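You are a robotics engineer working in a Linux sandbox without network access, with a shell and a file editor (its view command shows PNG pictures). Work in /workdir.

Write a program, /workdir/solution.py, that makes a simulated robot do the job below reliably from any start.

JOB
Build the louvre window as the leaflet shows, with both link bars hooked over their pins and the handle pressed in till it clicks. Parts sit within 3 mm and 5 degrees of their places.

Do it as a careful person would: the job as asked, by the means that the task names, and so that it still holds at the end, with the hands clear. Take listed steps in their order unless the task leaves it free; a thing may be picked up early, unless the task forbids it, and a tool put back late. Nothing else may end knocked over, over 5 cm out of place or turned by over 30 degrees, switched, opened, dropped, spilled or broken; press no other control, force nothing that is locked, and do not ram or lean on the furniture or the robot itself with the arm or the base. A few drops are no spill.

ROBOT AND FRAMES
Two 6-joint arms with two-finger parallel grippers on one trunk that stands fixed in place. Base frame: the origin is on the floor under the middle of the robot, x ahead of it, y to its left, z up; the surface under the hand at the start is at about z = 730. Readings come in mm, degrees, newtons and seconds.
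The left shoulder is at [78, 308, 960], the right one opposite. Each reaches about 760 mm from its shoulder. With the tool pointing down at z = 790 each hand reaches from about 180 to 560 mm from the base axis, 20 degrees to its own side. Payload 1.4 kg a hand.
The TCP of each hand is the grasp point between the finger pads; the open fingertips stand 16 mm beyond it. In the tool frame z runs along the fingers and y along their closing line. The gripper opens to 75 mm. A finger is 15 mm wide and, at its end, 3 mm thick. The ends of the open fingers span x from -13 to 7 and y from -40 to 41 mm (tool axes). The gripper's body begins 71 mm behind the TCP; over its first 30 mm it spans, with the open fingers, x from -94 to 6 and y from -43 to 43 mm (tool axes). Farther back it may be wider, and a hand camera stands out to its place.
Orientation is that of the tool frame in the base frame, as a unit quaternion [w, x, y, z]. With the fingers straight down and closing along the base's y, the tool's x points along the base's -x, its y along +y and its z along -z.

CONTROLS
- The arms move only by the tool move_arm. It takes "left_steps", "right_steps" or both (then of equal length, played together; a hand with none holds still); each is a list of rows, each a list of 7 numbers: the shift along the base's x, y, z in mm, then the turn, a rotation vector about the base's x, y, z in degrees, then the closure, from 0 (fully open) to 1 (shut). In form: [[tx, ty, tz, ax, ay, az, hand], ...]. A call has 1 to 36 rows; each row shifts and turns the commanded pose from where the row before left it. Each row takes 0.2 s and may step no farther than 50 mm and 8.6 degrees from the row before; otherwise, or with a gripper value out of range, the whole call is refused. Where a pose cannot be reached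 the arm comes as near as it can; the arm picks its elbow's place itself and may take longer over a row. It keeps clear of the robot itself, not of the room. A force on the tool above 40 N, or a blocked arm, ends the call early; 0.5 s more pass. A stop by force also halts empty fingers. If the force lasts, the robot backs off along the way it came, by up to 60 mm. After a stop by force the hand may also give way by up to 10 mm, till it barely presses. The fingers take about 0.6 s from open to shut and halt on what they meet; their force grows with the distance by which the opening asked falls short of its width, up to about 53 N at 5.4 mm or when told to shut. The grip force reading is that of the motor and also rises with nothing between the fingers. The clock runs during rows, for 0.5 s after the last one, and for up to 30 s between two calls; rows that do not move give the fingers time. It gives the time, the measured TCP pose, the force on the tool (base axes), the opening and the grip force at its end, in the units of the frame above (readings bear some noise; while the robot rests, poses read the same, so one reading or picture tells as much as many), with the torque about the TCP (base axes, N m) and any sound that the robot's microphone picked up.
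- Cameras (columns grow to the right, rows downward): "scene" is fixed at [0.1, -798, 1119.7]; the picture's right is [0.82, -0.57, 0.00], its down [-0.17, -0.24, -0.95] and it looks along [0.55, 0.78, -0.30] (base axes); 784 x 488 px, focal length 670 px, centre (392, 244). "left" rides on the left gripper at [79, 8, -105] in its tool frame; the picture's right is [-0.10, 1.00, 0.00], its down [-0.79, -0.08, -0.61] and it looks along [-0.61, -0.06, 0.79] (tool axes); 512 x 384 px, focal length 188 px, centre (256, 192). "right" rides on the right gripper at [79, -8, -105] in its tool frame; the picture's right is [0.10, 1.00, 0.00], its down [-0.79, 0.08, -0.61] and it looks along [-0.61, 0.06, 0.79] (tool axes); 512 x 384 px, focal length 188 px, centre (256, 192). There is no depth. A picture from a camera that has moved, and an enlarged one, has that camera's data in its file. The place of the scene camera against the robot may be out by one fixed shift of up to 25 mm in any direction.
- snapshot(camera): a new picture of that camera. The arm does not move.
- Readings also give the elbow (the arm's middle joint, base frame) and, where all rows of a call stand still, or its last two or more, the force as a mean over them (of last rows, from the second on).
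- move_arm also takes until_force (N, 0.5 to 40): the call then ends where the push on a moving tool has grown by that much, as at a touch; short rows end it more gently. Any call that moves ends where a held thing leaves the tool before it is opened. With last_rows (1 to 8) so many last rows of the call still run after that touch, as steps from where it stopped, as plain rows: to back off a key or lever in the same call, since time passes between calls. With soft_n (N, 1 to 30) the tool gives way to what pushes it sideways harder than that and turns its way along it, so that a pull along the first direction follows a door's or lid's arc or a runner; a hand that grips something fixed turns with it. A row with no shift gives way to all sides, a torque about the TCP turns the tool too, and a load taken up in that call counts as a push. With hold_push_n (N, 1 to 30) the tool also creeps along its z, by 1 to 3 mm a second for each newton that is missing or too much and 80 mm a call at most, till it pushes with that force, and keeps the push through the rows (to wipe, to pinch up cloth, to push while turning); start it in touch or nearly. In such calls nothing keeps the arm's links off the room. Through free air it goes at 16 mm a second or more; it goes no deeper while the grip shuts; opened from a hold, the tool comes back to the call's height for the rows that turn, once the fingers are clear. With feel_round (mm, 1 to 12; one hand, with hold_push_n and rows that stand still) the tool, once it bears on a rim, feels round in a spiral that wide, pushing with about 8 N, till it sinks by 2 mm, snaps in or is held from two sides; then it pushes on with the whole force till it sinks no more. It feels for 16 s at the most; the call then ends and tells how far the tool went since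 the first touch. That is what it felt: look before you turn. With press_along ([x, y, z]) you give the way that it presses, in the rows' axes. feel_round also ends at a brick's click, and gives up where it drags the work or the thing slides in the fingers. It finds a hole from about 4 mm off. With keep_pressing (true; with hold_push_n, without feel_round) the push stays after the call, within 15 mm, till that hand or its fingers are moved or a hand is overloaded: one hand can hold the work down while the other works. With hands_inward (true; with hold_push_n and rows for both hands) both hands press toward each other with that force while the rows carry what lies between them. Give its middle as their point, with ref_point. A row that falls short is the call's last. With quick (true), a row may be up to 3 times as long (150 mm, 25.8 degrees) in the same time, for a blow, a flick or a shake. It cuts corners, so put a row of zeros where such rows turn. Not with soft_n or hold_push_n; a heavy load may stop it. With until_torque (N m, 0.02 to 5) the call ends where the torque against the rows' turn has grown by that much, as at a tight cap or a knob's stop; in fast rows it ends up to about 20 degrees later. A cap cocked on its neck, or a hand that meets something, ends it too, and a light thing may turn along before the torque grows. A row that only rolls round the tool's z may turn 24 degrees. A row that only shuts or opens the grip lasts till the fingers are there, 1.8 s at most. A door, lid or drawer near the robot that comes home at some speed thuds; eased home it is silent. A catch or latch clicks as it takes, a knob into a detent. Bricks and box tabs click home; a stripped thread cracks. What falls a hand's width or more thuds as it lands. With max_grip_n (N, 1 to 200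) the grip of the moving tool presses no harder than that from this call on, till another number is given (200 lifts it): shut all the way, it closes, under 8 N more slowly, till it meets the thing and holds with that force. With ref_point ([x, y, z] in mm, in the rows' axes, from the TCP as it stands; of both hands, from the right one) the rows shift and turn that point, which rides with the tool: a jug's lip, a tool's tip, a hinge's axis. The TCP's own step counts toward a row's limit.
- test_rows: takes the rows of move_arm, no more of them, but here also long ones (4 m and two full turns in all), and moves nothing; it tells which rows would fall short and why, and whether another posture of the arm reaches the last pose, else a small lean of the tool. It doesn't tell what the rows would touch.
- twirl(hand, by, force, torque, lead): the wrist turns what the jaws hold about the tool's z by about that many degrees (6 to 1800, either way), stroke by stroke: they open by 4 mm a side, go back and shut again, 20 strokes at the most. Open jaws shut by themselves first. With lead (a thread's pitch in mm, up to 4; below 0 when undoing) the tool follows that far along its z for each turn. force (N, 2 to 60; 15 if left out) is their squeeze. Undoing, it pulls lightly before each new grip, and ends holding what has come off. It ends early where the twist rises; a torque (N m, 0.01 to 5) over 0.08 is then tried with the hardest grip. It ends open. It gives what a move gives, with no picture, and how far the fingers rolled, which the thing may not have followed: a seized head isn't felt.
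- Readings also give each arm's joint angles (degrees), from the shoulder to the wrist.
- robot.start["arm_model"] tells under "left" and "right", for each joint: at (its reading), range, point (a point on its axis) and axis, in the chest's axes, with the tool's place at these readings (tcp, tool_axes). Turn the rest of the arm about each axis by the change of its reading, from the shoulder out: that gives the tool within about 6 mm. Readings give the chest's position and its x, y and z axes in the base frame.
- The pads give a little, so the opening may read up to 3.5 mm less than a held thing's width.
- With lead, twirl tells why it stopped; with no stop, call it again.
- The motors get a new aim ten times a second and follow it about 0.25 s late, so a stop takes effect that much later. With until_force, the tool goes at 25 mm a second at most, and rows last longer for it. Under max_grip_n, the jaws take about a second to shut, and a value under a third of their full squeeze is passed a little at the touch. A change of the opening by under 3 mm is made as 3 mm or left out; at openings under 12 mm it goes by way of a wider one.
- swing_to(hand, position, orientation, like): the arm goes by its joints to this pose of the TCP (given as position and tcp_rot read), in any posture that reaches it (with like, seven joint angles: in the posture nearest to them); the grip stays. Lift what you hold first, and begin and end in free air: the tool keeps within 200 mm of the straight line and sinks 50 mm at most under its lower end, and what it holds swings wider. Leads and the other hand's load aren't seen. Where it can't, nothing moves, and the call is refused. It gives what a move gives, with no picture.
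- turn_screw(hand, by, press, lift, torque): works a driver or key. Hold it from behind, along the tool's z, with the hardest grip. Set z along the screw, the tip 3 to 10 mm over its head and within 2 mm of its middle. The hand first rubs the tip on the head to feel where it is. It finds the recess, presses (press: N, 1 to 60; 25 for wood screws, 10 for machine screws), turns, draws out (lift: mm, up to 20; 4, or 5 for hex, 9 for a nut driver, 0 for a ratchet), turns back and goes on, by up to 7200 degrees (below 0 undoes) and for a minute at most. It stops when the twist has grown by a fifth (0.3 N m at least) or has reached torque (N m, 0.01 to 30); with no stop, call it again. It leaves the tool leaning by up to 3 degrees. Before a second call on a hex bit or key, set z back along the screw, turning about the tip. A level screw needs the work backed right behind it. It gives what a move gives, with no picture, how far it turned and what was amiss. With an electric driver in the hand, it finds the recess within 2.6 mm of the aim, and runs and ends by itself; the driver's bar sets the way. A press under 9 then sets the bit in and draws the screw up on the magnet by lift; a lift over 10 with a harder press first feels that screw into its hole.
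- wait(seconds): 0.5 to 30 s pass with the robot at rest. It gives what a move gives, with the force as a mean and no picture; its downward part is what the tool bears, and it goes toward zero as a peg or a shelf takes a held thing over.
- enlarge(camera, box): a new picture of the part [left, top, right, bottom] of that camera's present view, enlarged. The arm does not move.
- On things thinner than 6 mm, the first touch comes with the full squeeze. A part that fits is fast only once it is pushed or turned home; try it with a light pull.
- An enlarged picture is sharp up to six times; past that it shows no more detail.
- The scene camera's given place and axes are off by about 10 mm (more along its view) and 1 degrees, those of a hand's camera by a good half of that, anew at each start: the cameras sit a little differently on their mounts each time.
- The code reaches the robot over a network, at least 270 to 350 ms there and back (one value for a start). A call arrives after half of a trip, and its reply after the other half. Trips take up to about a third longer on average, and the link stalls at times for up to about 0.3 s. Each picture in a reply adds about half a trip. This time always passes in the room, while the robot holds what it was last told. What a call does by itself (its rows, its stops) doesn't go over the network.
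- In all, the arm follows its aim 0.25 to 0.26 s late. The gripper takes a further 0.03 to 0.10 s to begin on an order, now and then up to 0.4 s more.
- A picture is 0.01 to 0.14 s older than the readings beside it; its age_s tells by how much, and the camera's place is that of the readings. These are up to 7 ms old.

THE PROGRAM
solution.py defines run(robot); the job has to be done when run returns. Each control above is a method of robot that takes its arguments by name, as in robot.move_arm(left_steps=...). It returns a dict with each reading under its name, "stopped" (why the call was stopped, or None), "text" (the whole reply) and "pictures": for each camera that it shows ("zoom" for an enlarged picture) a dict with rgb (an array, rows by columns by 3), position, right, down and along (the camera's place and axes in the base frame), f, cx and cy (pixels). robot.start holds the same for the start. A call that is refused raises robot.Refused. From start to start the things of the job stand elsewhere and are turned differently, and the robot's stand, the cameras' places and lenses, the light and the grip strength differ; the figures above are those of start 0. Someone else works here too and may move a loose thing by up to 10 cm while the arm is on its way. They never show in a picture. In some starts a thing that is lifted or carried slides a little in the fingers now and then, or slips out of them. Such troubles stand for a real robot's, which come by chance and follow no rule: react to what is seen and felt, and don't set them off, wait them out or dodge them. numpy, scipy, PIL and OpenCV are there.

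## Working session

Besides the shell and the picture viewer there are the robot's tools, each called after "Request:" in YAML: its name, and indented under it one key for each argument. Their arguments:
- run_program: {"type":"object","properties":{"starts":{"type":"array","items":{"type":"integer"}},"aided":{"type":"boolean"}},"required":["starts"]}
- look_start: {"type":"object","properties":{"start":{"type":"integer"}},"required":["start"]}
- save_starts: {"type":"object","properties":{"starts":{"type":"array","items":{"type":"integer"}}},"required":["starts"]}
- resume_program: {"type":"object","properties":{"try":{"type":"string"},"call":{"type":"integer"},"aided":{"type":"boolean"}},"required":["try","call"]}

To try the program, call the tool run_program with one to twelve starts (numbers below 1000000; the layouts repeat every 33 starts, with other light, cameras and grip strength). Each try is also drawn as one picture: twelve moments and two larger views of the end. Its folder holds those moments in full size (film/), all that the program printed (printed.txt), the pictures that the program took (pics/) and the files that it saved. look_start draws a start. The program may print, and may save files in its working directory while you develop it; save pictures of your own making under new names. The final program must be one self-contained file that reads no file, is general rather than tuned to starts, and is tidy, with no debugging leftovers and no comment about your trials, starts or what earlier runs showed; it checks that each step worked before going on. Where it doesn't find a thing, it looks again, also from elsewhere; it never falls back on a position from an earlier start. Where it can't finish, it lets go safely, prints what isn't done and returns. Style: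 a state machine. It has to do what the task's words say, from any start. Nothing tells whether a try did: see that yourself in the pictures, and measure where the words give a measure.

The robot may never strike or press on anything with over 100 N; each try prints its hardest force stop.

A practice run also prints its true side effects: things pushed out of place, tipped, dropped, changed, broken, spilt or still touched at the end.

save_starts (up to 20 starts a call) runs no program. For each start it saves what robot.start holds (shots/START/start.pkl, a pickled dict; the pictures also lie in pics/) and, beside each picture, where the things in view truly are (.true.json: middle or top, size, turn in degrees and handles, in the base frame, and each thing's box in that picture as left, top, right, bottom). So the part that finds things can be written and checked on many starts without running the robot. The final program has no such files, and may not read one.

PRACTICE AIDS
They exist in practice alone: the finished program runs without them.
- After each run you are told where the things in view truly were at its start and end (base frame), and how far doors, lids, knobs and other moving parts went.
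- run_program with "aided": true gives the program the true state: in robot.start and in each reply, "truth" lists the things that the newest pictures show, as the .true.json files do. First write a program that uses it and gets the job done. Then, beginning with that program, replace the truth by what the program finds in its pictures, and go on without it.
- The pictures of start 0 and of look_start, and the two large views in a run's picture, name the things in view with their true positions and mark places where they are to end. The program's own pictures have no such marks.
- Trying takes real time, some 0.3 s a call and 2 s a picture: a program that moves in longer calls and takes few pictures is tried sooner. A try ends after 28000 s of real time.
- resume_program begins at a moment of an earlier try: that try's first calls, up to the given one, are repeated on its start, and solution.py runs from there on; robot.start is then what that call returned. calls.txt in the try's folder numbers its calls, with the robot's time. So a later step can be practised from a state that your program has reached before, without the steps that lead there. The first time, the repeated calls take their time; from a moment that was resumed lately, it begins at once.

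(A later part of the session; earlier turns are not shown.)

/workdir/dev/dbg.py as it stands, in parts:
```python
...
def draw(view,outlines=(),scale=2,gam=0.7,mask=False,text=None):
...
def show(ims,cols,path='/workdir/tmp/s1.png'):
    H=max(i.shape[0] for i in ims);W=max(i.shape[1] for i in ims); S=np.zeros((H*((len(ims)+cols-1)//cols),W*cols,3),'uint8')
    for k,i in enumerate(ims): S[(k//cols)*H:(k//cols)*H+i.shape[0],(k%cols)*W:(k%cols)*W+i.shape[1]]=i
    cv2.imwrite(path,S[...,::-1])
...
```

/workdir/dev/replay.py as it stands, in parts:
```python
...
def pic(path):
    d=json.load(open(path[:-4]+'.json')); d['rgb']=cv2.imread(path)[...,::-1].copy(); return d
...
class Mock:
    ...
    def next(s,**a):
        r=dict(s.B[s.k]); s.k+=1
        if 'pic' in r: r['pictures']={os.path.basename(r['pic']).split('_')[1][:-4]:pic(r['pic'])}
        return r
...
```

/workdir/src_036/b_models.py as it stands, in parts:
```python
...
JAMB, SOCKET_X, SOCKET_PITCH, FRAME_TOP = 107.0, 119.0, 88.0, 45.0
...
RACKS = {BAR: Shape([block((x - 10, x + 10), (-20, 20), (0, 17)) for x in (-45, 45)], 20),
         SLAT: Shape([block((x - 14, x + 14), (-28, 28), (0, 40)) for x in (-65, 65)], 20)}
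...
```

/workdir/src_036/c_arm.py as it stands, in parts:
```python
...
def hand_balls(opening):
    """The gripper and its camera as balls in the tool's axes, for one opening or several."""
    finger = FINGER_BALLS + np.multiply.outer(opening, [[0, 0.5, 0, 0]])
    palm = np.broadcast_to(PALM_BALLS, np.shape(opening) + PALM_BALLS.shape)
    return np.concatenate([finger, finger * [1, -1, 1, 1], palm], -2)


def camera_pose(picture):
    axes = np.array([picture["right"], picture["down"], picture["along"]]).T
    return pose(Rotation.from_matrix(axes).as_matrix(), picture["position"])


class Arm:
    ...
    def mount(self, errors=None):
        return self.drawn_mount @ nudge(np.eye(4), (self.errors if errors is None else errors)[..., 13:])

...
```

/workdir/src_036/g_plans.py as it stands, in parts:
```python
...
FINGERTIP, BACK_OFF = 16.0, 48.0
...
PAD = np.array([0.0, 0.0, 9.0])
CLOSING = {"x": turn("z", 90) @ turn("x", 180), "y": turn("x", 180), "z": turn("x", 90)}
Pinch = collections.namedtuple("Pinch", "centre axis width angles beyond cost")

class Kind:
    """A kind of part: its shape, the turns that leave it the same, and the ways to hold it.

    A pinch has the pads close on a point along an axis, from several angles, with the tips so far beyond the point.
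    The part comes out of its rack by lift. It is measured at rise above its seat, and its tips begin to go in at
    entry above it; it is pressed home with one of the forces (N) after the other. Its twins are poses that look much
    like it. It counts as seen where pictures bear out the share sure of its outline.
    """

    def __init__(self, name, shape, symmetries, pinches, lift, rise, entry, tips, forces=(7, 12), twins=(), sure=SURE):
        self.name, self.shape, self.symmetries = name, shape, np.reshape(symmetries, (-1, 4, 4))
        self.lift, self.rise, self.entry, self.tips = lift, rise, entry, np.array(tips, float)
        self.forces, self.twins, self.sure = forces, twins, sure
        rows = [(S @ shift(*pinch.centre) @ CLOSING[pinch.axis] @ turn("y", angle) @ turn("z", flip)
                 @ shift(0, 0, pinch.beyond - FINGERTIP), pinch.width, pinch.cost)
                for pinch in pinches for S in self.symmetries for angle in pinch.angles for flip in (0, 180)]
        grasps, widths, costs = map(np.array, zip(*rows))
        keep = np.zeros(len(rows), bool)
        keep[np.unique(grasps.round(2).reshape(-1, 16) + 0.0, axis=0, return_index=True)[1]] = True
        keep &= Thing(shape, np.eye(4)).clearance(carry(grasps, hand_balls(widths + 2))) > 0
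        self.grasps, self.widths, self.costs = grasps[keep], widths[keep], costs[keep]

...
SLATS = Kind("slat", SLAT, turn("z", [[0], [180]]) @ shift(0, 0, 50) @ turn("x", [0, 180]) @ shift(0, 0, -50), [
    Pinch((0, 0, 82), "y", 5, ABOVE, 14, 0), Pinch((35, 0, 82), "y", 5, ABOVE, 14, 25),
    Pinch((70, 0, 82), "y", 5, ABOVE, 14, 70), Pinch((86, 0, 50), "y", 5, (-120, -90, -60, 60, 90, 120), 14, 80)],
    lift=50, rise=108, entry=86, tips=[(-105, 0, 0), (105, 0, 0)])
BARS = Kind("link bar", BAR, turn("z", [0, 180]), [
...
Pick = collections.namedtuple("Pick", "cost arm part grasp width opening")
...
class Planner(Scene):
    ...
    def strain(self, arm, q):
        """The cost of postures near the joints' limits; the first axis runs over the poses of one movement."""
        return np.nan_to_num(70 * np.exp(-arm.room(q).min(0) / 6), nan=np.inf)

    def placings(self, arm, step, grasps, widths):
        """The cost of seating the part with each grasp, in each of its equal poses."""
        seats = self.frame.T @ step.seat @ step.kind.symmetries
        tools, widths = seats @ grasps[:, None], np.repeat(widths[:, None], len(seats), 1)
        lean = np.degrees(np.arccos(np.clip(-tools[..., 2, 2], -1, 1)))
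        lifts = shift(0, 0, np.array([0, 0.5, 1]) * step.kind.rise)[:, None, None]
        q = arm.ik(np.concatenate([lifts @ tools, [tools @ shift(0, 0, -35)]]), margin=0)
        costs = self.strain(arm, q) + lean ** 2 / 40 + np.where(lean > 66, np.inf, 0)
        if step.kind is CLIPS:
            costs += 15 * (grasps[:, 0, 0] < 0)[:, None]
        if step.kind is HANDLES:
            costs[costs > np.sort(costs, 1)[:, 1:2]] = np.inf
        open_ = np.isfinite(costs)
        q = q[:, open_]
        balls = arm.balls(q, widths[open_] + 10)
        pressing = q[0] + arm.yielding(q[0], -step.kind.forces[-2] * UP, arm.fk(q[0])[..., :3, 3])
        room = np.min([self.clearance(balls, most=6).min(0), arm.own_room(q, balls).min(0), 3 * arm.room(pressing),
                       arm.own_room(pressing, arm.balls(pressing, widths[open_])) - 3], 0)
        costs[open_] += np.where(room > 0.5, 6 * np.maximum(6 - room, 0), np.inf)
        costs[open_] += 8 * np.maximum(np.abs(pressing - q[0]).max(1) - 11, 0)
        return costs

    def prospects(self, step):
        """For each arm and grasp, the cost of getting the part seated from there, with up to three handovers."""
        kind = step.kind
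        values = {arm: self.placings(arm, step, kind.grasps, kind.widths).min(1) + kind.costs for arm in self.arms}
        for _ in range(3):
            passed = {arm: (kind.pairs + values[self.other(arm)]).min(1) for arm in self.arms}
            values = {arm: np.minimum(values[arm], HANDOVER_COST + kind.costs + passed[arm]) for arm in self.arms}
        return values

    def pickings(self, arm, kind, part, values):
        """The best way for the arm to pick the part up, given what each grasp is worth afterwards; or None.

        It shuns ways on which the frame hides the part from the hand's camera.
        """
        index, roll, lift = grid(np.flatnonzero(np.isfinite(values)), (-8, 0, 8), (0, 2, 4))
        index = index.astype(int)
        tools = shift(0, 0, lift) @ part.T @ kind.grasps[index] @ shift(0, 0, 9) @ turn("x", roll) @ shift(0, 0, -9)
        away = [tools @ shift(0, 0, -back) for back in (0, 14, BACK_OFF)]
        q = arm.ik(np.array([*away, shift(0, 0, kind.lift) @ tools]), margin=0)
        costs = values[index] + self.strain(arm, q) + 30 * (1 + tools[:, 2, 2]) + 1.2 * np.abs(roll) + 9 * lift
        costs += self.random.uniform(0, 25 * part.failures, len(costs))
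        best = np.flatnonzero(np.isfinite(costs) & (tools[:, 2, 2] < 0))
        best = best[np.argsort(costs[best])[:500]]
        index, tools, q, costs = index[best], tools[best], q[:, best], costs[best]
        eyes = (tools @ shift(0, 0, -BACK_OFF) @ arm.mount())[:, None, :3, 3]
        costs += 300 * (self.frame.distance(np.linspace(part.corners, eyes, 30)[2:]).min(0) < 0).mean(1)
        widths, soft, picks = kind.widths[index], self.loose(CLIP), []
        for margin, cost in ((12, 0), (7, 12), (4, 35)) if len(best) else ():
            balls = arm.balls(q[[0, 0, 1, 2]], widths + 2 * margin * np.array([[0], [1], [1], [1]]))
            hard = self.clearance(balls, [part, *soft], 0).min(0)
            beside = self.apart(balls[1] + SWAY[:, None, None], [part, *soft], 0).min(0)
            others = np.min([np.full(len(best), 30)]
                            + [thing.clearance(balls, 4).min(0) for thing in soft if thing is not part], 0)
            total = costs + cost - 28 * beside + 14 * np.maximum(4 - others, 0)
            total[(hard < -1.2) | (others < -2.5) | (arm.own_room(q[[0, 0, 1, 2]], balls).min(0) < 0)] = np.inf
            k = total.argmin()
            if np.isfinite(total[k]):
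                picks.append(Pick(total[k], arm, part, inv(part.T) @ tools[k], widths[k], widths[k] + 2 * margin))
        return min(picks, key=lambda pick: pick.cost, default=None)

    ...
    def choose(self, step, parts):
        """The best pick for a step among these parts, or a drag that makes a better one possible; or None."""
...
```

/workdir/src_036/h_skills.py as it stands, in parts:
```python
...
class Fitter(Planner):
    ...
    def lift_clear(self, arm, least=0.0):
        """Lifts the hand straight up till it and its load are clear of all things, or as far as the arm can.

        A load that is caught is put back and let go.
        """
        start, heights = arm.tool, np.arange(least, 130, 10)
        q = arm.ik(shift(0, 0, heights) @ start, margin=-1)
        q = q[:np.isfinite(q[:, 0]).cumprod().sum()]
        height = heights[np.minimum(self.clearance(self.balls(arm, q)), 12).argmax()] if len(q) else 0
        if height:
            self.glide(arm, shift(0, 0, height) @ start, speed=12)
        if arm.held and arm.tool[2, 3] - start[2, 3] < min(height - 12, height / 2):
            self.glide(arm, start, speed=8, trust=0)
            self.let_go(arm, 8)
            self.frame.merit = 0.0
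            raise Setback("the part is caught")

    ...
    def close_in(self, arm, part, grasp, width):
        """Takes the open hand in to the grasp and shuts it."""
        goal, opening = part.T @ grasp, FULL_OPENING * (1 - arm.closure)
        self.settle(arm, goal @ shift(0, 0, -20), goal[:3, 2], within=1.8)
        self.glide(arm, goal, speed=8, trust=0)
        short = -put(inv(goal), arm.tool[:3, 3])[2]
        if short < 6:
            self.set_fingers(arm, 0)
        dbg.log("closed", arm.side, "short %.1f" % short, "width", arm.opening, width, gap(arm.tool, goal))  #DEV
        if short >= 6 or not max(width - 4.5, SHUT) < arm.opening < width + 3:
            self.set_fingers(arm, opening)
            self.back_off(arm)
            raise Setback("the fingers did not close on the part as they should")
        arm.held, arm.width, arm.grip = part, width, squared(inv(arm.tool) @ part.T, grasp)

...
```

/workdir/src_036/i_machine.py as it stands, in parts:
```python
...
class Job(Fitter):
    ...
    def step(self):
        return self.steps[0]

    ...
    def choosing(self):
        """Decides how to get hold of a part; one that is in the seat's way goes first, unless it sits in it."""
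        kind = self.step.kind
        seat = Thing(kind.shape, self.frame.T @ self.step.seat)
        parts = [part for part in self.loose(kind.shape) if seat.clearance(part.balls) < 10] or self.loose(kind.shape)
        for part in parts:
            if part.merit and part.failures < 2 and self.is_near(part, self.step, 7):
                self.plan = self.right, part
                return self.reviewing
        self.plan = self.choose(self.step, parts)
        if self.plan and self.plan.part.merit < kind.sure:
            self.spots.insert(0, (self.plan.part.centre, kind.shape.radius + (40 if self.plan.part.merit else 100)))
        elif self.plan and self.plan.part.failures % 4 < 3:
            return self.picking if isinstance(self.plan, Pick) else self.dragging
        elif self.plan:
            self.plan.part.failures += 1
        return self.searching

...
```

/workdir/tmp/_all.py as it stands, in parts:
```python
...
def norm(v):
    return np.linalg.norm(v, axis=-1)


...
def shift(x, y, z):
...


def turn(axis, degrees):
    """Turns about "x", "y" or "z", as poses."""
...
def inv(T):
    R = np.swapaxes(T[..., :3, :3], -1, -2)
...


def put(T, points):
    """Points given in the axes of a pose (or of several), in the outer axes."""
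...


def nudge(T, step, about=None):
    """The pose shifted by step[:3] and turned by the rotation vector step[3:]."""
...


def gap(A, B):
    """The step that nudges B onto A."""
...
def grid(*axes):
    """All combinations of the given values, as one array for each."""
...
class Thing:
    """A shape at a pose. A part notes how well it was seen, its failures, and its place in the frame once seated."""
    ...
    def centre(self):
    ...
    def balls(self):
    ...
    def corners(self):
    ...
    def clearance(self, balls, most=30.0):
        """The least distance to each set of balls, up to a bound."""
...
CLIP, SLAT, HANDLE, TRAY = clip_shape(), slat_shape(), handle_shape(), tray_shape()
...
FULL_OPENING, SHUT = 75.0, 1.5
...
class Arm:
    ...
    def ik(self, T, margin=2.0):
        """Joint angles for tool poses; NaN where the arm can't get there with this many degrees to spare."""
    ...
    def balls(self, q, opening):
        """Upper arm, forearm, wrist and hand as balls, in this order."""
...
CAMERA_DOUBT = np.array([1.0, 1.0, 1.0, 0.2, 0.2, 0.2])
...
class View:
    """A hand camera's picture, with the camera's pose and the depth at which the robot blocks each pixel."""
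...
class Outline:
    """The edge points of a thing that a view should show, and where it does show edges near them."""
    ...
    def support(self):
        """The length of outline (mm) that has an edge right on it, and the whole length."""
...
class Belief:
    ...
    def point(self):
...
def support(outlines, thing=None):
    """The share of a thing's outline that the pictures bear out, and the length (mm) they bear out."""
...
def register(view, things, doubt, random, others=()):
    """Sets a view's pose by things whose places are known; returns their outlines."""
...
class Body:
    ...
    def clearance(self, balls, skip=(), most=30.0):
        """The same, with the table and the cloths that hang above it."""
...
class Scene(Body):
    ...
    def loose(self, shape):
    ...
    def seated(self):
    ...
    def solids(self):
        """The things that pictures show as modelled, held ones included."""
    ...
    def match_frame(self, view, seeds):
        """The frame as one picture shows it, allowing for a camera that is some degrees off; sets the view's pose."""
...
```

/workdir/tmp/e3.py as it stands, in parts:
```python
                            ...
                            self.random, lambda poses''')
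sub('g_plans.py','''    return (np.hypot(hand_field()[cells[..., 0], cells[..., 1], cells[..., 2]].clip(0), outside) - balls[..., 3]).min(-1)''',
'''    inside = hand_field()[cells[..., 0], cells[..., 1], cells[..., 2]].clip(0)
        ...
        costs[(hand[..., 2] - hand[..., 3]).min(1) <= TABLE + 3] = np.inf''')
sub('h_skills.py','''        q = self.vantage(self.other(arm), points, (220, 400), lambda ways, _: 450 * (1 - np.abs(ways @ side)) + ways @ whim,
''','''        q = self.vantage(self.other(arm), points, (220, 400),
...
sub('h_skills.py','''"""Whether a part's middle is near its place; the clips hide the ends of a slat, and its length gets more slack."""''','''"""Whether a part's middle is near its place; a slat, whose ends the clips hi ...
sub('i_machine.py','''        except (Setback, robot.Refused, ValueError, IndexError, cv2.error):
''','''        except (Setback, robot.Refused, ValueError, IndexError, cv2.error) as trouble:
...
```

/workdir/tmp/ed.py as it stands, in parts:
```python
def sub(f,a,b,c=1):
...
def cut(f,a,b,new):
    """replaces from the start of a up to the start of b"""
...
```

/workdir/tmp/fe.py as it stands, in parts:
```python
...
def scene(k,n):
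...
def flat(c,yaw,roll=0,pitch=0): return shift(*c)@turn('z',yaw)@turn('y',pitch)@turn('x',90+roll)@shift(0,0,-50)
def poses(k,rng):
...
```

```bash
cd /workdir; python - <<'E'
import sys; sys.path.insert(0,'tmp')
from ed import *
sub('g_plans.py','''Pinch = collections.namedtuple("Pinch", "centre axis width angles beyond cost")''',
'''Pinch = collections.namedtuple("Pinch", "centre axis width angles beyond cost roll", defaults=[8])''')
sub('g_plans.py','''    A pinch has the pads close on a point along an axis, from several angles, with the tips so far beyond the point.
''','''    A pinch has the pads close on a point along an axis, from several angles, with the tips so far beyond the point;
    they may meet the part askew by up to roll, and so scoop up the edge of one that lies flat.
''')
sub('g_plans.py','''pinch.width, pinch.cost)
''','''pinch.width, pinch.cost, pinch.roll)
''')
sub('g_plans.py','''grasps, widths, costs = map(np.array, zip(*rows))''','''grasps, widths, costs, rolls = map(np.array, zip(*rows))''')
sub('g_plans.py','''self.grasps, self.widths, self.costs = grasps[keep], widths[keep], costs[keep]''','''self.grasps, self.widths, self.costs, self.rolls = grasps[keep], widths[keep], costs[keep], rolls[keep]''')
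sub('g_plans.py','''(-120, -90, -60, 60, 90, 120), 14, 80)],
''','''(-120, -90, -60, 60, 90, 120), 14, 80),
    *(Pinch((x, 0, 89), "y", 5, (-40, -20, 0, 20, 40), 7, 70 + x, 40) for x in (0, 30, 60, 85)),
    *(Pinch((94, 0, z), "y", 5, range(50, 131, 20), 7, 150, 40) for z in (50, 78))],
''')
cut('g_plans.py','''        index, roll, lift = grid(np.flatnonzero''','''        best = np.flatnonzero(np.isfinite(costs) & (tools[:, 2, 2] < 0))''','''        index, roll, lift = grid(np.flatnonzero(np.isfinite(values)), np.arange(-40, 41, 8), (0, 2, 4))
        index, roll, lift = (each[np.abs(roll) <= kind.rolls[index.astype(int)]] for each in (index, roll, lift))
        index, scoop = index.astype(int), np.maximum(np.abs(roll) - 8, 0)
        tools = shift(0, 0, lift) @ part.T @ kind.grasps[index] @ shift(*PAD) @ turn("x", roll) @ shift(*-PAD)
        hanging = put(tools @ inv(kind.grasps[index]), part.shape.corners)[..., 2].min(1)
        rise = kind.lift + np.maximum(part.corners[:, 2].min() - hanging, 0) * (scoop > 0)
        away = [tools @ shift(0, 0, -back) for back in (0, 14, BACK_OFF)]
        q = arm.ik(np.array([*away, shift(0, 0, rise) @ tools]), margin=0)
        costs = values[index] + self.strain(arm, q) + 30 * (1 + tools[:, 2, 2]) + 1.2 * np.abs(roll) + 9 * lift
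        costs += scoop + self.random.uniform(0, 25 * part.failures, len(costs))
''')
sub('g_plans.py','''widths, soft, picks = kind.widths[index], self.loose(CLIP), []''','''widths, soft, picks = kind.widths[index] + 0.4 * scoop[best], self.loose(CLIP), []''')
sub('g_plans.py','''picks.append(Pick(total[k], arm, part, inv(part.T) @ tools[k], widths[k], widths[k] + 2 * margin))''',
'''picks.append(Pick(total[k], arm, part, inv(part.T) @ tools[k], kind.widths[index[k]],
                                  widths[k] + 2 * margin))''')
sub('h_skills.py','''        if short >= 6 or not max(width - 4.5, SHUT) < arm.opening < width + 3:
''','''        askew = np.degrees(np.arccos(np.abs(grasp[:3, 1]).max().clip(0, 1)))
        if short >= 6 or not max(width - 4.5, SHUT) < arm.opening < width + max(3, askew / 2 - 1):
''')
sub('h_skills.py','''np.arange(least, 130, 10)''','''np.arange(least, 130 + 90 * bool(arm.held), 10)''')
E
grep -n "best = np.flatnonzero(np.isfinite(costs) & " -B14 -A6 src/g_plans.py; python build.py; cat > tmp/fe2.py <<'E'
sys_=__import__('sys'); sys_.path.insert(0,'tmp')
from fe import *
rng=np.random.default_rng(0); print(len(SLATS.grasps))
for k in map(int,sys.argv[1:]):
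    for name,S,T in poses(k,rng):
        if name=='D': continue
        part=Thing(SLAT,T); part.merit=1; S.things.append(part); t=time.time()
        p=S.choose(S.step,[part])
        print(k,name,part.centre.round(),p and (p.arm.side,int(p.cost),put(p.grasp,PAD).round(),p.grasp[:3,2].round(2),int(p.opening)),'%.1f'%(time.time()-t),flush=True)
E
python tmp/fe2.py 0 4 10 13 22 26 27 30
```

```text
139-        """The best way for the arm to pick the part up, given what each grasp is worth afterwards; or None.
140-
141-        It shuns ways on which the frame hides the part from the hand's camera.
142-        """
143-        index, roll, lift = grid(np.flatnonzero(np.isfinite(values)), np.arange(-40, 41, 8), (0, 2, 4))
144-        index, roll, lift = (each[np.abs(roll) <= kind.rolls[index.astype(int)]] for each in (index, roll, lift))
145-        index, scoop = index.astype(int), np.maximum(np.abs(roll) - 8, 0)
146-        tools = shift(0, 0, lift) @ part.T @ kind.grasps[index] @ shift(*PAD) @ turn("x", roll) @ shift(*-PAD)
147-        hanging = put(tools @ inv(kind.grasps[index]), part.shape.corners)[..., 2].min(1)
148-        rise = kind.lift + np.maximum(part.corners[:, 2].min() - hanging, 0) * (scoop > 0)
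149-        away = [tools @ shift(0, 0, -back) for back in (0, 14, BACK_OFF)]
150-        q = arm.ik(np.array([*away, shift(0, 0, rise) @ tools]), margin=0)
151-        costs = values[index] + self.strain(arm, q) + 30 * (1 + tools[:, 2, 2]) + 1.2 * np.abs(roll) + 9 * lift
152-        costs += scoop + self.random.uniform(0, 25 * part.failures, len(costs))
153:        best = np.flatnonzero(np.isfinite(costs) & (tools[:, 2, 2] < 0))
154-        best = best[np.argsort(costs[best])[:500]]
155-        index, tools, q, costs = index[best], tools[best], q[:, best], costs[best]
156-        eyes = (tools @ shift(0, 0, -BACK_OFF) @ arm.mount())[:, None, :3, 3]
157-        costs += 300 * (self.frame.distance(np.linspace(part.corners, eyes, 30)[2:]).min(0) < 0).mean(1)
158-        widths, soft, picks = kind.widths[index] + 0.4 * scoop[best], self.loose(CLIP), []
159-        for margin, cost in ((12, 0), (7, 12), (4, 35)) if len(best) else ():
280
0 A [470. 320. 767.] ('left', 202, array([ 0.,  0., 11.]), array([ 0.49, -0.64,  0.59]), 41) 15.5
0 C [371.  60. 828.] ('left', 198, array([-0.,  0., 89.]), array([ 0.55, -0.53, -0.65]), 38) 4.7
0 E [378.  38. 837.] None 0.6
4 A [381. 450. 767.] ('left', 214, array([-30.,   0.,  89.]), array([ 0.26, -0.64, -0.72]), 31) 4.4
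4 C [395. 162. 828.] None 0.5
4 E [312. 156. 837.] None 0.5
10 A [407. 297. 767.] ('right', 185, array([ 0.,  0., 89.]), array([ 0.26, -0.64, -0.72]), 31) 6.8
10 C [373.  39. 828.] None 0.5
10 E [351. -41. 837.] ('left', 291, array([85.,  0., 11.]), array([ 0.59, -0.41,  0.7 ]), 35) 3.8
13 A [371. 174. 767.] ('left', 187, array([-30.,   0.,  11.]), array([ 0.33, -0.28,  0.9 ]), 32) 7.7
13 C [359. -35. 828.] None 0.4
13 E [277. -51. 837.] None 0.5
22 A [388. 311. 767.] ('left', 172, array([ 0.,  0., 11.]), array([ 0.26, -0.64,  0.72]), 41) 7.1
22 C [383.  22. 828.] None 0.4
22 E [301.  14. 837.] None 0.4
26 A [487. 258. 767.] ('left', 189, array([30.,  0., 11.]), array([ 0.29, -0.53,  0.8 ]), 38) 7.8
26 C [520.  47. 828.] None 0.2
26 E [438.  53. 837.] None 0.6
27 A [430. 425. 767.] None 3.5
27 C [354. 158. 828.] None 0.5
27 E [436. 168. 837.] None 0.4
30 A [439. 410. 767.] None 3.9
30 C [350. 139. 828.] ('left', 180, array([ 0.,  0., 89.]), array([-0.29, -0.53, -0.8 ]), 28) 4.9
30 E [356. 145. 837.] ('right', 482, array([ 0.,  0., 89.]), array([-0.  , -0.64, -0.77]), 41) 4.4
```

```bash
cd /workdir; grep -l "SETBACK the part has slipped out" runs/03[01]*/out.txt runs/02[5-9]*/out.txt | head -20
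```

```text
runs/030_start61/out.txt
runs/031_start109/out.txt
runs/031_start112/out.txt
runs/026_start56/out.txt
runs/028_start133/out.txt
runs/029_start115/out.txt
```

```bash
cd /workdir; for r in 030_start61 031_start109 031_start112; do echo == $r; grep -B3 -A22 "SETBACK the part has slipped out" runs/$r/out.txt | grep -v "   move " | cut -c1-170 | head -22; done
```

```text
== 030_start61
[1865]    HEARD 374 stopped in row 6 (left hand): the held thing left the tool; the commanded pose is now the measured one
[1865] CUT stopped in row 6 (left hand): the held thing left the tool; the commanded pose is now the measured one []
[1865] SETBACK the part has slipped out
[1865] STATE recovering call 374 step 6
[1865] STATE choosing call 374 step 6
[1868] picks [('left', array([462., 349., 785.]), 26, 0), ('left', array([462., 404., 784.]), 26, 0), ('left', array([474., 294., 786.]), 27, 280)]
[1868] STATE picking call 374 step 6
[1875] FIT 113 part [92.] 0.92 426 [ 0.4 -0.1  1.   0.1 -0.2  0. ] | err [0.1 4.2 0.3]
[1883] closed left short -1.0 width 4.8 5 [ 3.7 -0.2 -0.2 -0.1 -0.4 -0.2]
[1888] STATE routing call 380 step 6
[1888] routing left 23.989444369939363
[1888] STATE lining_up call 380 step 6
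[1901] FIT 114 frame left 0.75 1734 [-1.2 -0.2 -1.2  0.3  0.4 -0. ] 
[1908] FIT 115 frame right 0.56 1704 [-2.1  0.  -1.  -0.2 -0.2  0.2] 
[1909] match [420, 444]
[1910] FIT 116 frame right 0.30 988 [ -3.6  27.7 -12.2  -6.9   0.6   0.6] 
[1918] FIT 117 part [75.] 0.75 653 [-0.1  1.2  0.5  0.   0.1  0.3] | in frame [ -2.7  84.  163. ] true [ -2.9  83.9 163. ] tilt 1 yaw 1.0
[1919] FIT 118 gauge 0.76 657 [0.1 1.2 0.8 0.1 0.2 0.3] | in frame [ -2.7  84.2 163.3] true [ -2.9  83.9 163. ] tilt 1 yaw 1.0
[1925] CUT None ['left hand out of reach, approached as far as the arm can: row 1 (row 1: the arm would meet the other arm; short by 10.0 mm and 1.0 degrees)']
== 031_start109
[2000]    HEARD 289 stopped in row 6 (left hand): the held thing left the tool; the commanded pose is now the measured one
[2000] CUT stopped in row 6 (left hand): the held thing left the tool; the commanded pose is now the measured one []
[2000] SETBACK the part has slipped out
[2000] STATE recovering call 289 step 6
[2000] STATE choosing call 289 step 6
[2002] picks [('left', array([412., 247., 786.]), 5, 0), ('left', array([412., 192., 785.]), 5, 0), ('left', array([417., 302., 782.]), 5, 280), ('right', array([412., 24
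[2002] STATE picking call 289 step 6
[2011] FIT 91 part [89.] 0.89 479 [ 1.9 -1.4  1.7  0.2 -0.4 -0.3] | err [2.4 0.9 1.9]
[2021] closed left short -0.6 width 4.8 5 [-1.3  0.1 -1.1 -0.   0.1  0.1]
[2027] STATE routing call 295 step 6
[2027] routing left 4.95623848538314
[2027] STATE lining_up call 295 step 6
[2042] FIT 92 frame left 0.77 2064 [ 0.   1.3 -1.5  0.3  0.6  0.2] 
[2051] FIT 93 frame right 0.68 2374 [ 0.6  2.1  0.6 -0.2  0.3  0.2] 
[2058] FIT 94 part [76.] 0.76 793 [-0.5  0.3  0.4  0.  -0.2  0.1] | in frame [  0.3  88.3 165.6] true [ -0.2  87.8 165. ] tilt 0 yaw 0.0
[2060] FIT 95 gauge 0.79 822 [-0.5  0.5  0.4 -0.  -0.2  0.1] | in frame [  0.3  88.5 165.7] true [ -0.2  87.8 165. ] tilt 0 yaw 0.0
== 031_start112
[ 572]    HEARD 80 stopped in row 7 (right hand): the held thing left the tool; the commanded pose is now the measured one
[ 572] CUT stopped in row 7 (right hand): the held thing left the tool; the commanded pose is now the measured one []
[ 572] SETBACK the part has slipped out
[ 572] STATE recovering call 80 step 1
[ 573] STATE choosing call 80 step 1
[ 578] picks [('right', array([ 197., -242.,  738.]), 308, 0), ('right', array([ 600., -311.,  736.]), 215, 0), ('right', array([ 467., -538.,  736.]), 275, 24), ('right'
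[ 579] STATE picking call 80 step 1
[ 591] FIT 17 part [73. 57. 39. 41.] 0.73 250 [ 0.1  1.1  4.6  0.6 -1.7  0.3] | err [0.8 0.2 2.9]
[ 605] closed right short -1.3 width 32.6 32.5 [ 2.2 -0.3 -1.4  0.  -0.1 -0. ]
[ 608] STATE routing call 87 step 1
[ 608] routing right inf
[ 608] STATE passing call 87 step 1
[ 638] FIT 18 part [75.] 0.75 218 [ 0.4 -2.4 -1.1 -3.4  0.9  3.5] | err [-1.6  0.4  3.4]
[ 659] closed left short -0.4 width 11.2 12.0 [-0.1  1.1 -0.8  0.1  0.1 -0.1]
```

```bash
cd /workdir; grep -n "^JAMB\|^BUSH\|FRAME_TOP =\|^SOCKET_PITCH\|^def frame_shape" -A1 src/b_models.py | head -20; python - <<'E'
import sys; sys.path.insert(0,'tmp')
from ed import *
sub('g_plans.py','''    def placings(self, arm, step, grasps, widths):''','''    def placings(self, arm, step, grasps, widths, skip=()):''')
sub('g_plans.py','''room = np.min([self.clearance(balls, most=6).min(0),''','''room = np.min([self.clearance(balls, skip, 6).min(0),''')
sub('g_plans.py','''        kind = step.kind
        values = {arm: self.placings(arm, step, kind.grasps, kind.widths).min(1) + kind.costs for arm in self.arms}
''','''        kind, skip = step.kind, self.urgent(step)
        values = {arm: self.placings(arm, step, kind.grasps, kind.widths, skip).min(1) + kind.costs
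                  for arm in self.arms}
''')
sub('g_plans.py','''    def prospects(self, step):''','''    def urgent(self, step):
        """The parts that go first: those over the frame or the seat, and those that were lost outside their rack."""
        shape = step.kind.shape
        seat = Thing(shape, self.frame.T @ step.seat)
        racks = [thing.centre[:2] for thing in self.things if thing.shape is RACKS.get(shape)]
        return [part for part in self.loose(shape) if seat.clearance(part.balls) < 10
                or np.abs(put(inv(self.frame.T), part.balls[:, :3])[:, :2]).max(1).min() < JAMB
                or racks and not part.merit and norm(racks - part.centre[:2]).min() > 25]

    def prospects(self, step):''')
cut('i_machine.py','''        """Decides how to get hold of a part; one''','''        for part in parts:
            if part.merit and''','''        """Decides how to get hold of a part, unless one already sits in the seat."""
        kind = self.step.kind
        parts = self.urgent(self.step) or self.loose(kind.shape)
''')
sub('i_machine.py','''        if self.plan and self.plan.part.merit < kind.sure:
            self.spots.insert(0, (self.plan.part.centre, kind.shape.radius + (40 if self.plan.part.merit else 100)))
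''','''        part = self.plan.part if self.plan else next((part for part in parts if not part.merit), None)
        if part and part.merit < kind.sure:
            self.spots.insert(0, (part.centre, kind.shape.radius + (40 if part.merit else 100)))
''')
sub('i_machine.py','''        elif self.plan and self.plan.part.failures % 4 < 3:''','''        elif part and part.failures % 4 < 3:''')
sub('i_machine.py','''        elif self.plan:
            self.plan.part.failures += 1''','''        elif part:
            part.failures += 1''')
E
python build.py; sed -n '/def choosing/,/def searching/p' src/i_machine.py; python tmp/fe2.py 0 4 10 13 22 26 27 30 | grep -v " A "
```

```text
3:JAMB, SOCKET_X, SOCKET_PITCH, FRAME_TOP = 107.0, 119.0, 88.0, 45.0
4:BUSH, BUSH_TOP = (139.0, -44.0), 62.0
5-PIN_Z, NOTCH_TOP, BAR_X, HANDLE_Z, BOSS = 76.0, 17.0, 115.3, 45.7, (92.0, 0.0)
--
12:def frame_shape():
13-    """Origin on the table under its middle, +x toward the jamb with the bush."""
    def choosing(self):
        """Decides how to get hold of a part, unless one already sits in the seat."""
        kind = self.step.kind
        parts = self.urgent(self.step) or self.loose(kind.shape)
        for part in parts:
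            if part.merit and part.failures < 2 and self.is_near(part, self.step, 7):
                self.plan = self.right, part
                return self.reviewing
        self.plan = self.choose(self.step, parts)
        part = self.plan.part if self.plan else next((part for part in parts if not part.merit), None)
        if part and part.merit < kind.sure:
            self.spots.insert(0, (part.centre, kind.shape.radius + (40 if part.merit else 100)))
        elif part and part.failures % 4 < 3:
            return self.picking if isinstance(self.plan, Pick) else self.dragging
        elif part:
            part.failures += 1
        return self.searching

    def searching(self):
280
0 C [371.  60. 828.] ('left', 198, array([-0.,  0., 89.]), array([ 0.55, -0.53, -0.65]), 38) 4.5
0 E [378.  38. 837.] ('left', 174, array([-0., -0., 89.]), array([ 0.  , -0.53, -0.85]), 38) 4.1
4 C [395. 162. 828.] ('left', 155, array([ 0., -0., 89.]), array([ 0.  , -0.41, -0.91]), 35) 4.8
4 E [312. 156. 837.] ('right', 321, array([30., -0., 89.]), array([-0.49, -0.64, -0.59]), 41) 3.2
10 C [373.  39. 828.] ('left', 64, array([ 1.,  0., 25.]), array([ 0.21, -0.14,  0.97]), 29) 5.2
10 E [351. -41. 837.] ('right', 152, array([ 0., -0., 89.]), array([ 0.31, -0.41, -0.86]), 35) 4.4
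13 C [359. -35. 828.] ('right', 176, array([ 0.,  0., 89.]), array([-0.26, -0.64, -0.72]), 41) 4.6
13 E [277. -51. 837.] ('right', 280, array([80.,  0., 54.]), array([-0.86, -0.14,  0.5 ]), 29) 4.2
22 C [383.  22. 828.] ('left', 163, array([ 0.,  0., 89.]), array([ 0.29, -0.53, -0.8 ]), 38) 5.1
22 E [301.  14. 837.] ('left', 269, array([30.,  0., 11.]), array([ 0.49, -0.64,  0.59]), 41) 3.6
26 C [520.  47. 828.] ('left', 300, array([-35.,   0.,  75.]), array([-0.  , -0.14, -0.99]), 29) 4.3
26 E [438.  53. 837.] ('right', 166, array([-0.,  0., 89.]), array([-0.29, -0.53, -0.8 ]), 38) 3.7
27 C [354. 158. 828.] ('left', 170, array([ 0.,  0., 11.]), array([ 0.29, -0.53,  0.8 ]), 38) 3.4
27 E [436. 168. 837.] ('left', 192, array([ 0., -0., 11.]), array([ 0.  , -0.64,  0.77]), 41) 5.4
30 C [350. 139. 828.] ('left', 180, array([ 0.,  0., 89.]), array([-0.29, -0.53, -0.8 ]), 28) 4.3
30 E [356. 145. 837.] ('left', 173, array([ 0.,  0., 89.]), array([ 0.  , -0.64, -0.77]), 41) 2.9
```

```bash
cd /workdir; cat dev/mock.py | head -40; grep -n "def read" -A16 src/c_arm.py; cat > tmp/c78.py <<'E'
sys_=__import__('sys'); sys_.path.insert(0,'tmp')
from fe import *
import replay,pickle
def c78(names,side):
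    S,X,Y=scene(22,2); arm=getattr(S,side); views=[]
    for n in names:
        p=replay.pic(f'runs/036_start1078/pics/{n}_zoom.png'); C=camera_pose(p)
        q=arm.ik((C@inv(arm.mount()))[None],margin=-5)[0]
        v=View(p,arm,arm.balls(q,57. if side=='right' else 0.)[-len(hand_balls(0.)):]); v.T=C
        slips=S.random.normal(size=(6000,6))*[15,15,12,4,4,4]
        v.T=S.frame.T@inv(S.match_frame(v,nudge(S.frame.T,slips,v.eye)))@v.T
        o=register(v,[S.frame]+[t for t in S.seated() if t.shape is CLIP],2*CAMERA_DOUBT,S.random,S.solids()); print(n,support(o),gap(v.T,C))
        v.truth=[]; views.append(v)
    return S,views
if __name__=='__main__':
    S,a=c78((390,392,394),'right'); S2,b=c78((403,405,407),'left')
    for v in a+b: v.arm=None
    pickle.dump([[vars(v) for v in vs] for vs in (a,b)],open('tmp/c78.pkl','wb'))
    dbg.show([dbg.draw(v,[Outline(v,t) for t in [S.frame]+S.seated()],1.2,mask=True) for v in a+b],3)
E
python tmp/c78.py
```

```text
"""Kinematic stand-in for the robot: checks calls, returns the start's pictures."""
import pickle,numpy as np,copy
from scipy.spatial.transform import Rotation
class Mock:
    class Refused(Exception): pass
    def __init__(s,G,k):
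        s.G=G; s.start=pickle.load(open(f'/workdir/shots/{k}/start.pkl','rb')); s.A={d:G['Arm'](d,s.start) for d in('left','right')}
        s.T={d:s.A[d].tool for d in s.A}; s.w={d:75. for d in s.A}; s.t=0; s.n=0; s.least={d:0 for d in s.A}
    def reply(s,**k):
        r=dict(stopped=None,text='',time=s.t,**k); s.n+=1
        for d,a in s.A.items():
            T=s.T[d]; q=a.ik(T,-99); r[d+'_position']=T[:3,3].round(1); r[d+'_tcp_rot']=np.roll(Rotation.from_matrix(T[:3,:3]).as_quat(),1).round(3)
            r[d+'_joint angles']=np.insert(q,2,0).round(1); r[d+'_width']=s.w[d]; r[d+'_contact_force']=[0,0,0]
        return r
    def move_arm(s,**k):
        for d in s.A:
            rows=k.get(d+'_steps')
            if rows:
                assert len(rows)<=36; n=len(rows)
                for r in rows:
                    assert np.linalg.norm(r[:3])<=50 and np.linalg.norm(r[3:6])<=8.6 and 0<=r[6]<=1,r
                    s.T[d]=s.G['nudge'](s.T[d],r[:6]); s.w[d]=max(75*(1-r[6]),s.least[d])
        s.t+=n*.2+.9; return s.reply()
    def snapshot(s,camera): s.t+=.6; return s.reply(pictures={camera:s.start['pictures'][camera]})
    def enlarge(s,camera,box): s.t+=.6; return dict(text='',stopped=None,pictures={'zoom':s.start['pictures'][camera]})
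157:    def read(self, reply):
158-        """Takes over the readings; the finer pose reading sharpens the joint angles."""
159-        q = np.delete(reply[self.side + "_joint angles"], 2)
160-        axes = Rotation.from_quat(np.roll(reply[self.side + "_tcp_rot"], -1)).as_matrix()
161-        T, trust = self.fk(q, self.drawn_base), np.array([1, 1, 1, 1.6, 1.6, 1.6]) / 0.1
162-        J = gap(self.fk(q + 0.01 * np.eye(6), self.drawn_base), T).T * trust[:, None] / 0.01
163-        miss = gap(pose(axes, reply[self.side + "_position"]), T) * trust
164-        self.motors = q + np.linalg.solve(J.T @ J + np.eye(6) / 0.04 ** 2, J.T @ miss)
165-        self.opening = reply[self.side + "_width"]
166-        self.force = np.array(reply.get(self.side + "_mean force", reply[self.side + "_contact_force"]))
167-        if self.held:
168-            self.held.T = self.tool @ self.grip
169-
170-    def balls(self, q, opening):
171-        """Upper arm, forearm, wrist and hand as balls, in this order."""
172-        return np.concatenate([carry(T, balls) for T, balls in
173-                               zip(self.links(q), [*LINK_BALLS, hand_balls(opening)])], -2)
390 (np.float64(0.664807944540876), np.float64(2855.6505249370593)) [-5.03 -3.68  2.52  0.1  -1.25 -2.46]
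392 (np.float64(0.4243633089620572), np.float64(1244.402796131163)) [-3.01  8.   12.91 -3.79 -0.85 -1.89]
394 (np.float64(0.6579470685541197), np.float64(2383.9687851647745)) [-6.49  6.97 -1.55  1.98 -0.71 -2.77]
403 (np.float64(0.693553675341817), np.float64(1644.460560391124)) [-11.91  -7.5  -11.06   3.71  -4.28  -2.63]
405 (np.float64(0.27759967231563093), np.float64(887.3459597284035)) [ 37.12 -18.36  11.09   3.26   2.45  -2.71]
407 (np.float64(0.5738291089006234), np.float64(2019.0506563476583)) [ 1.5  -5.66 -6.21  0.62 -5.41 -1.85]
```

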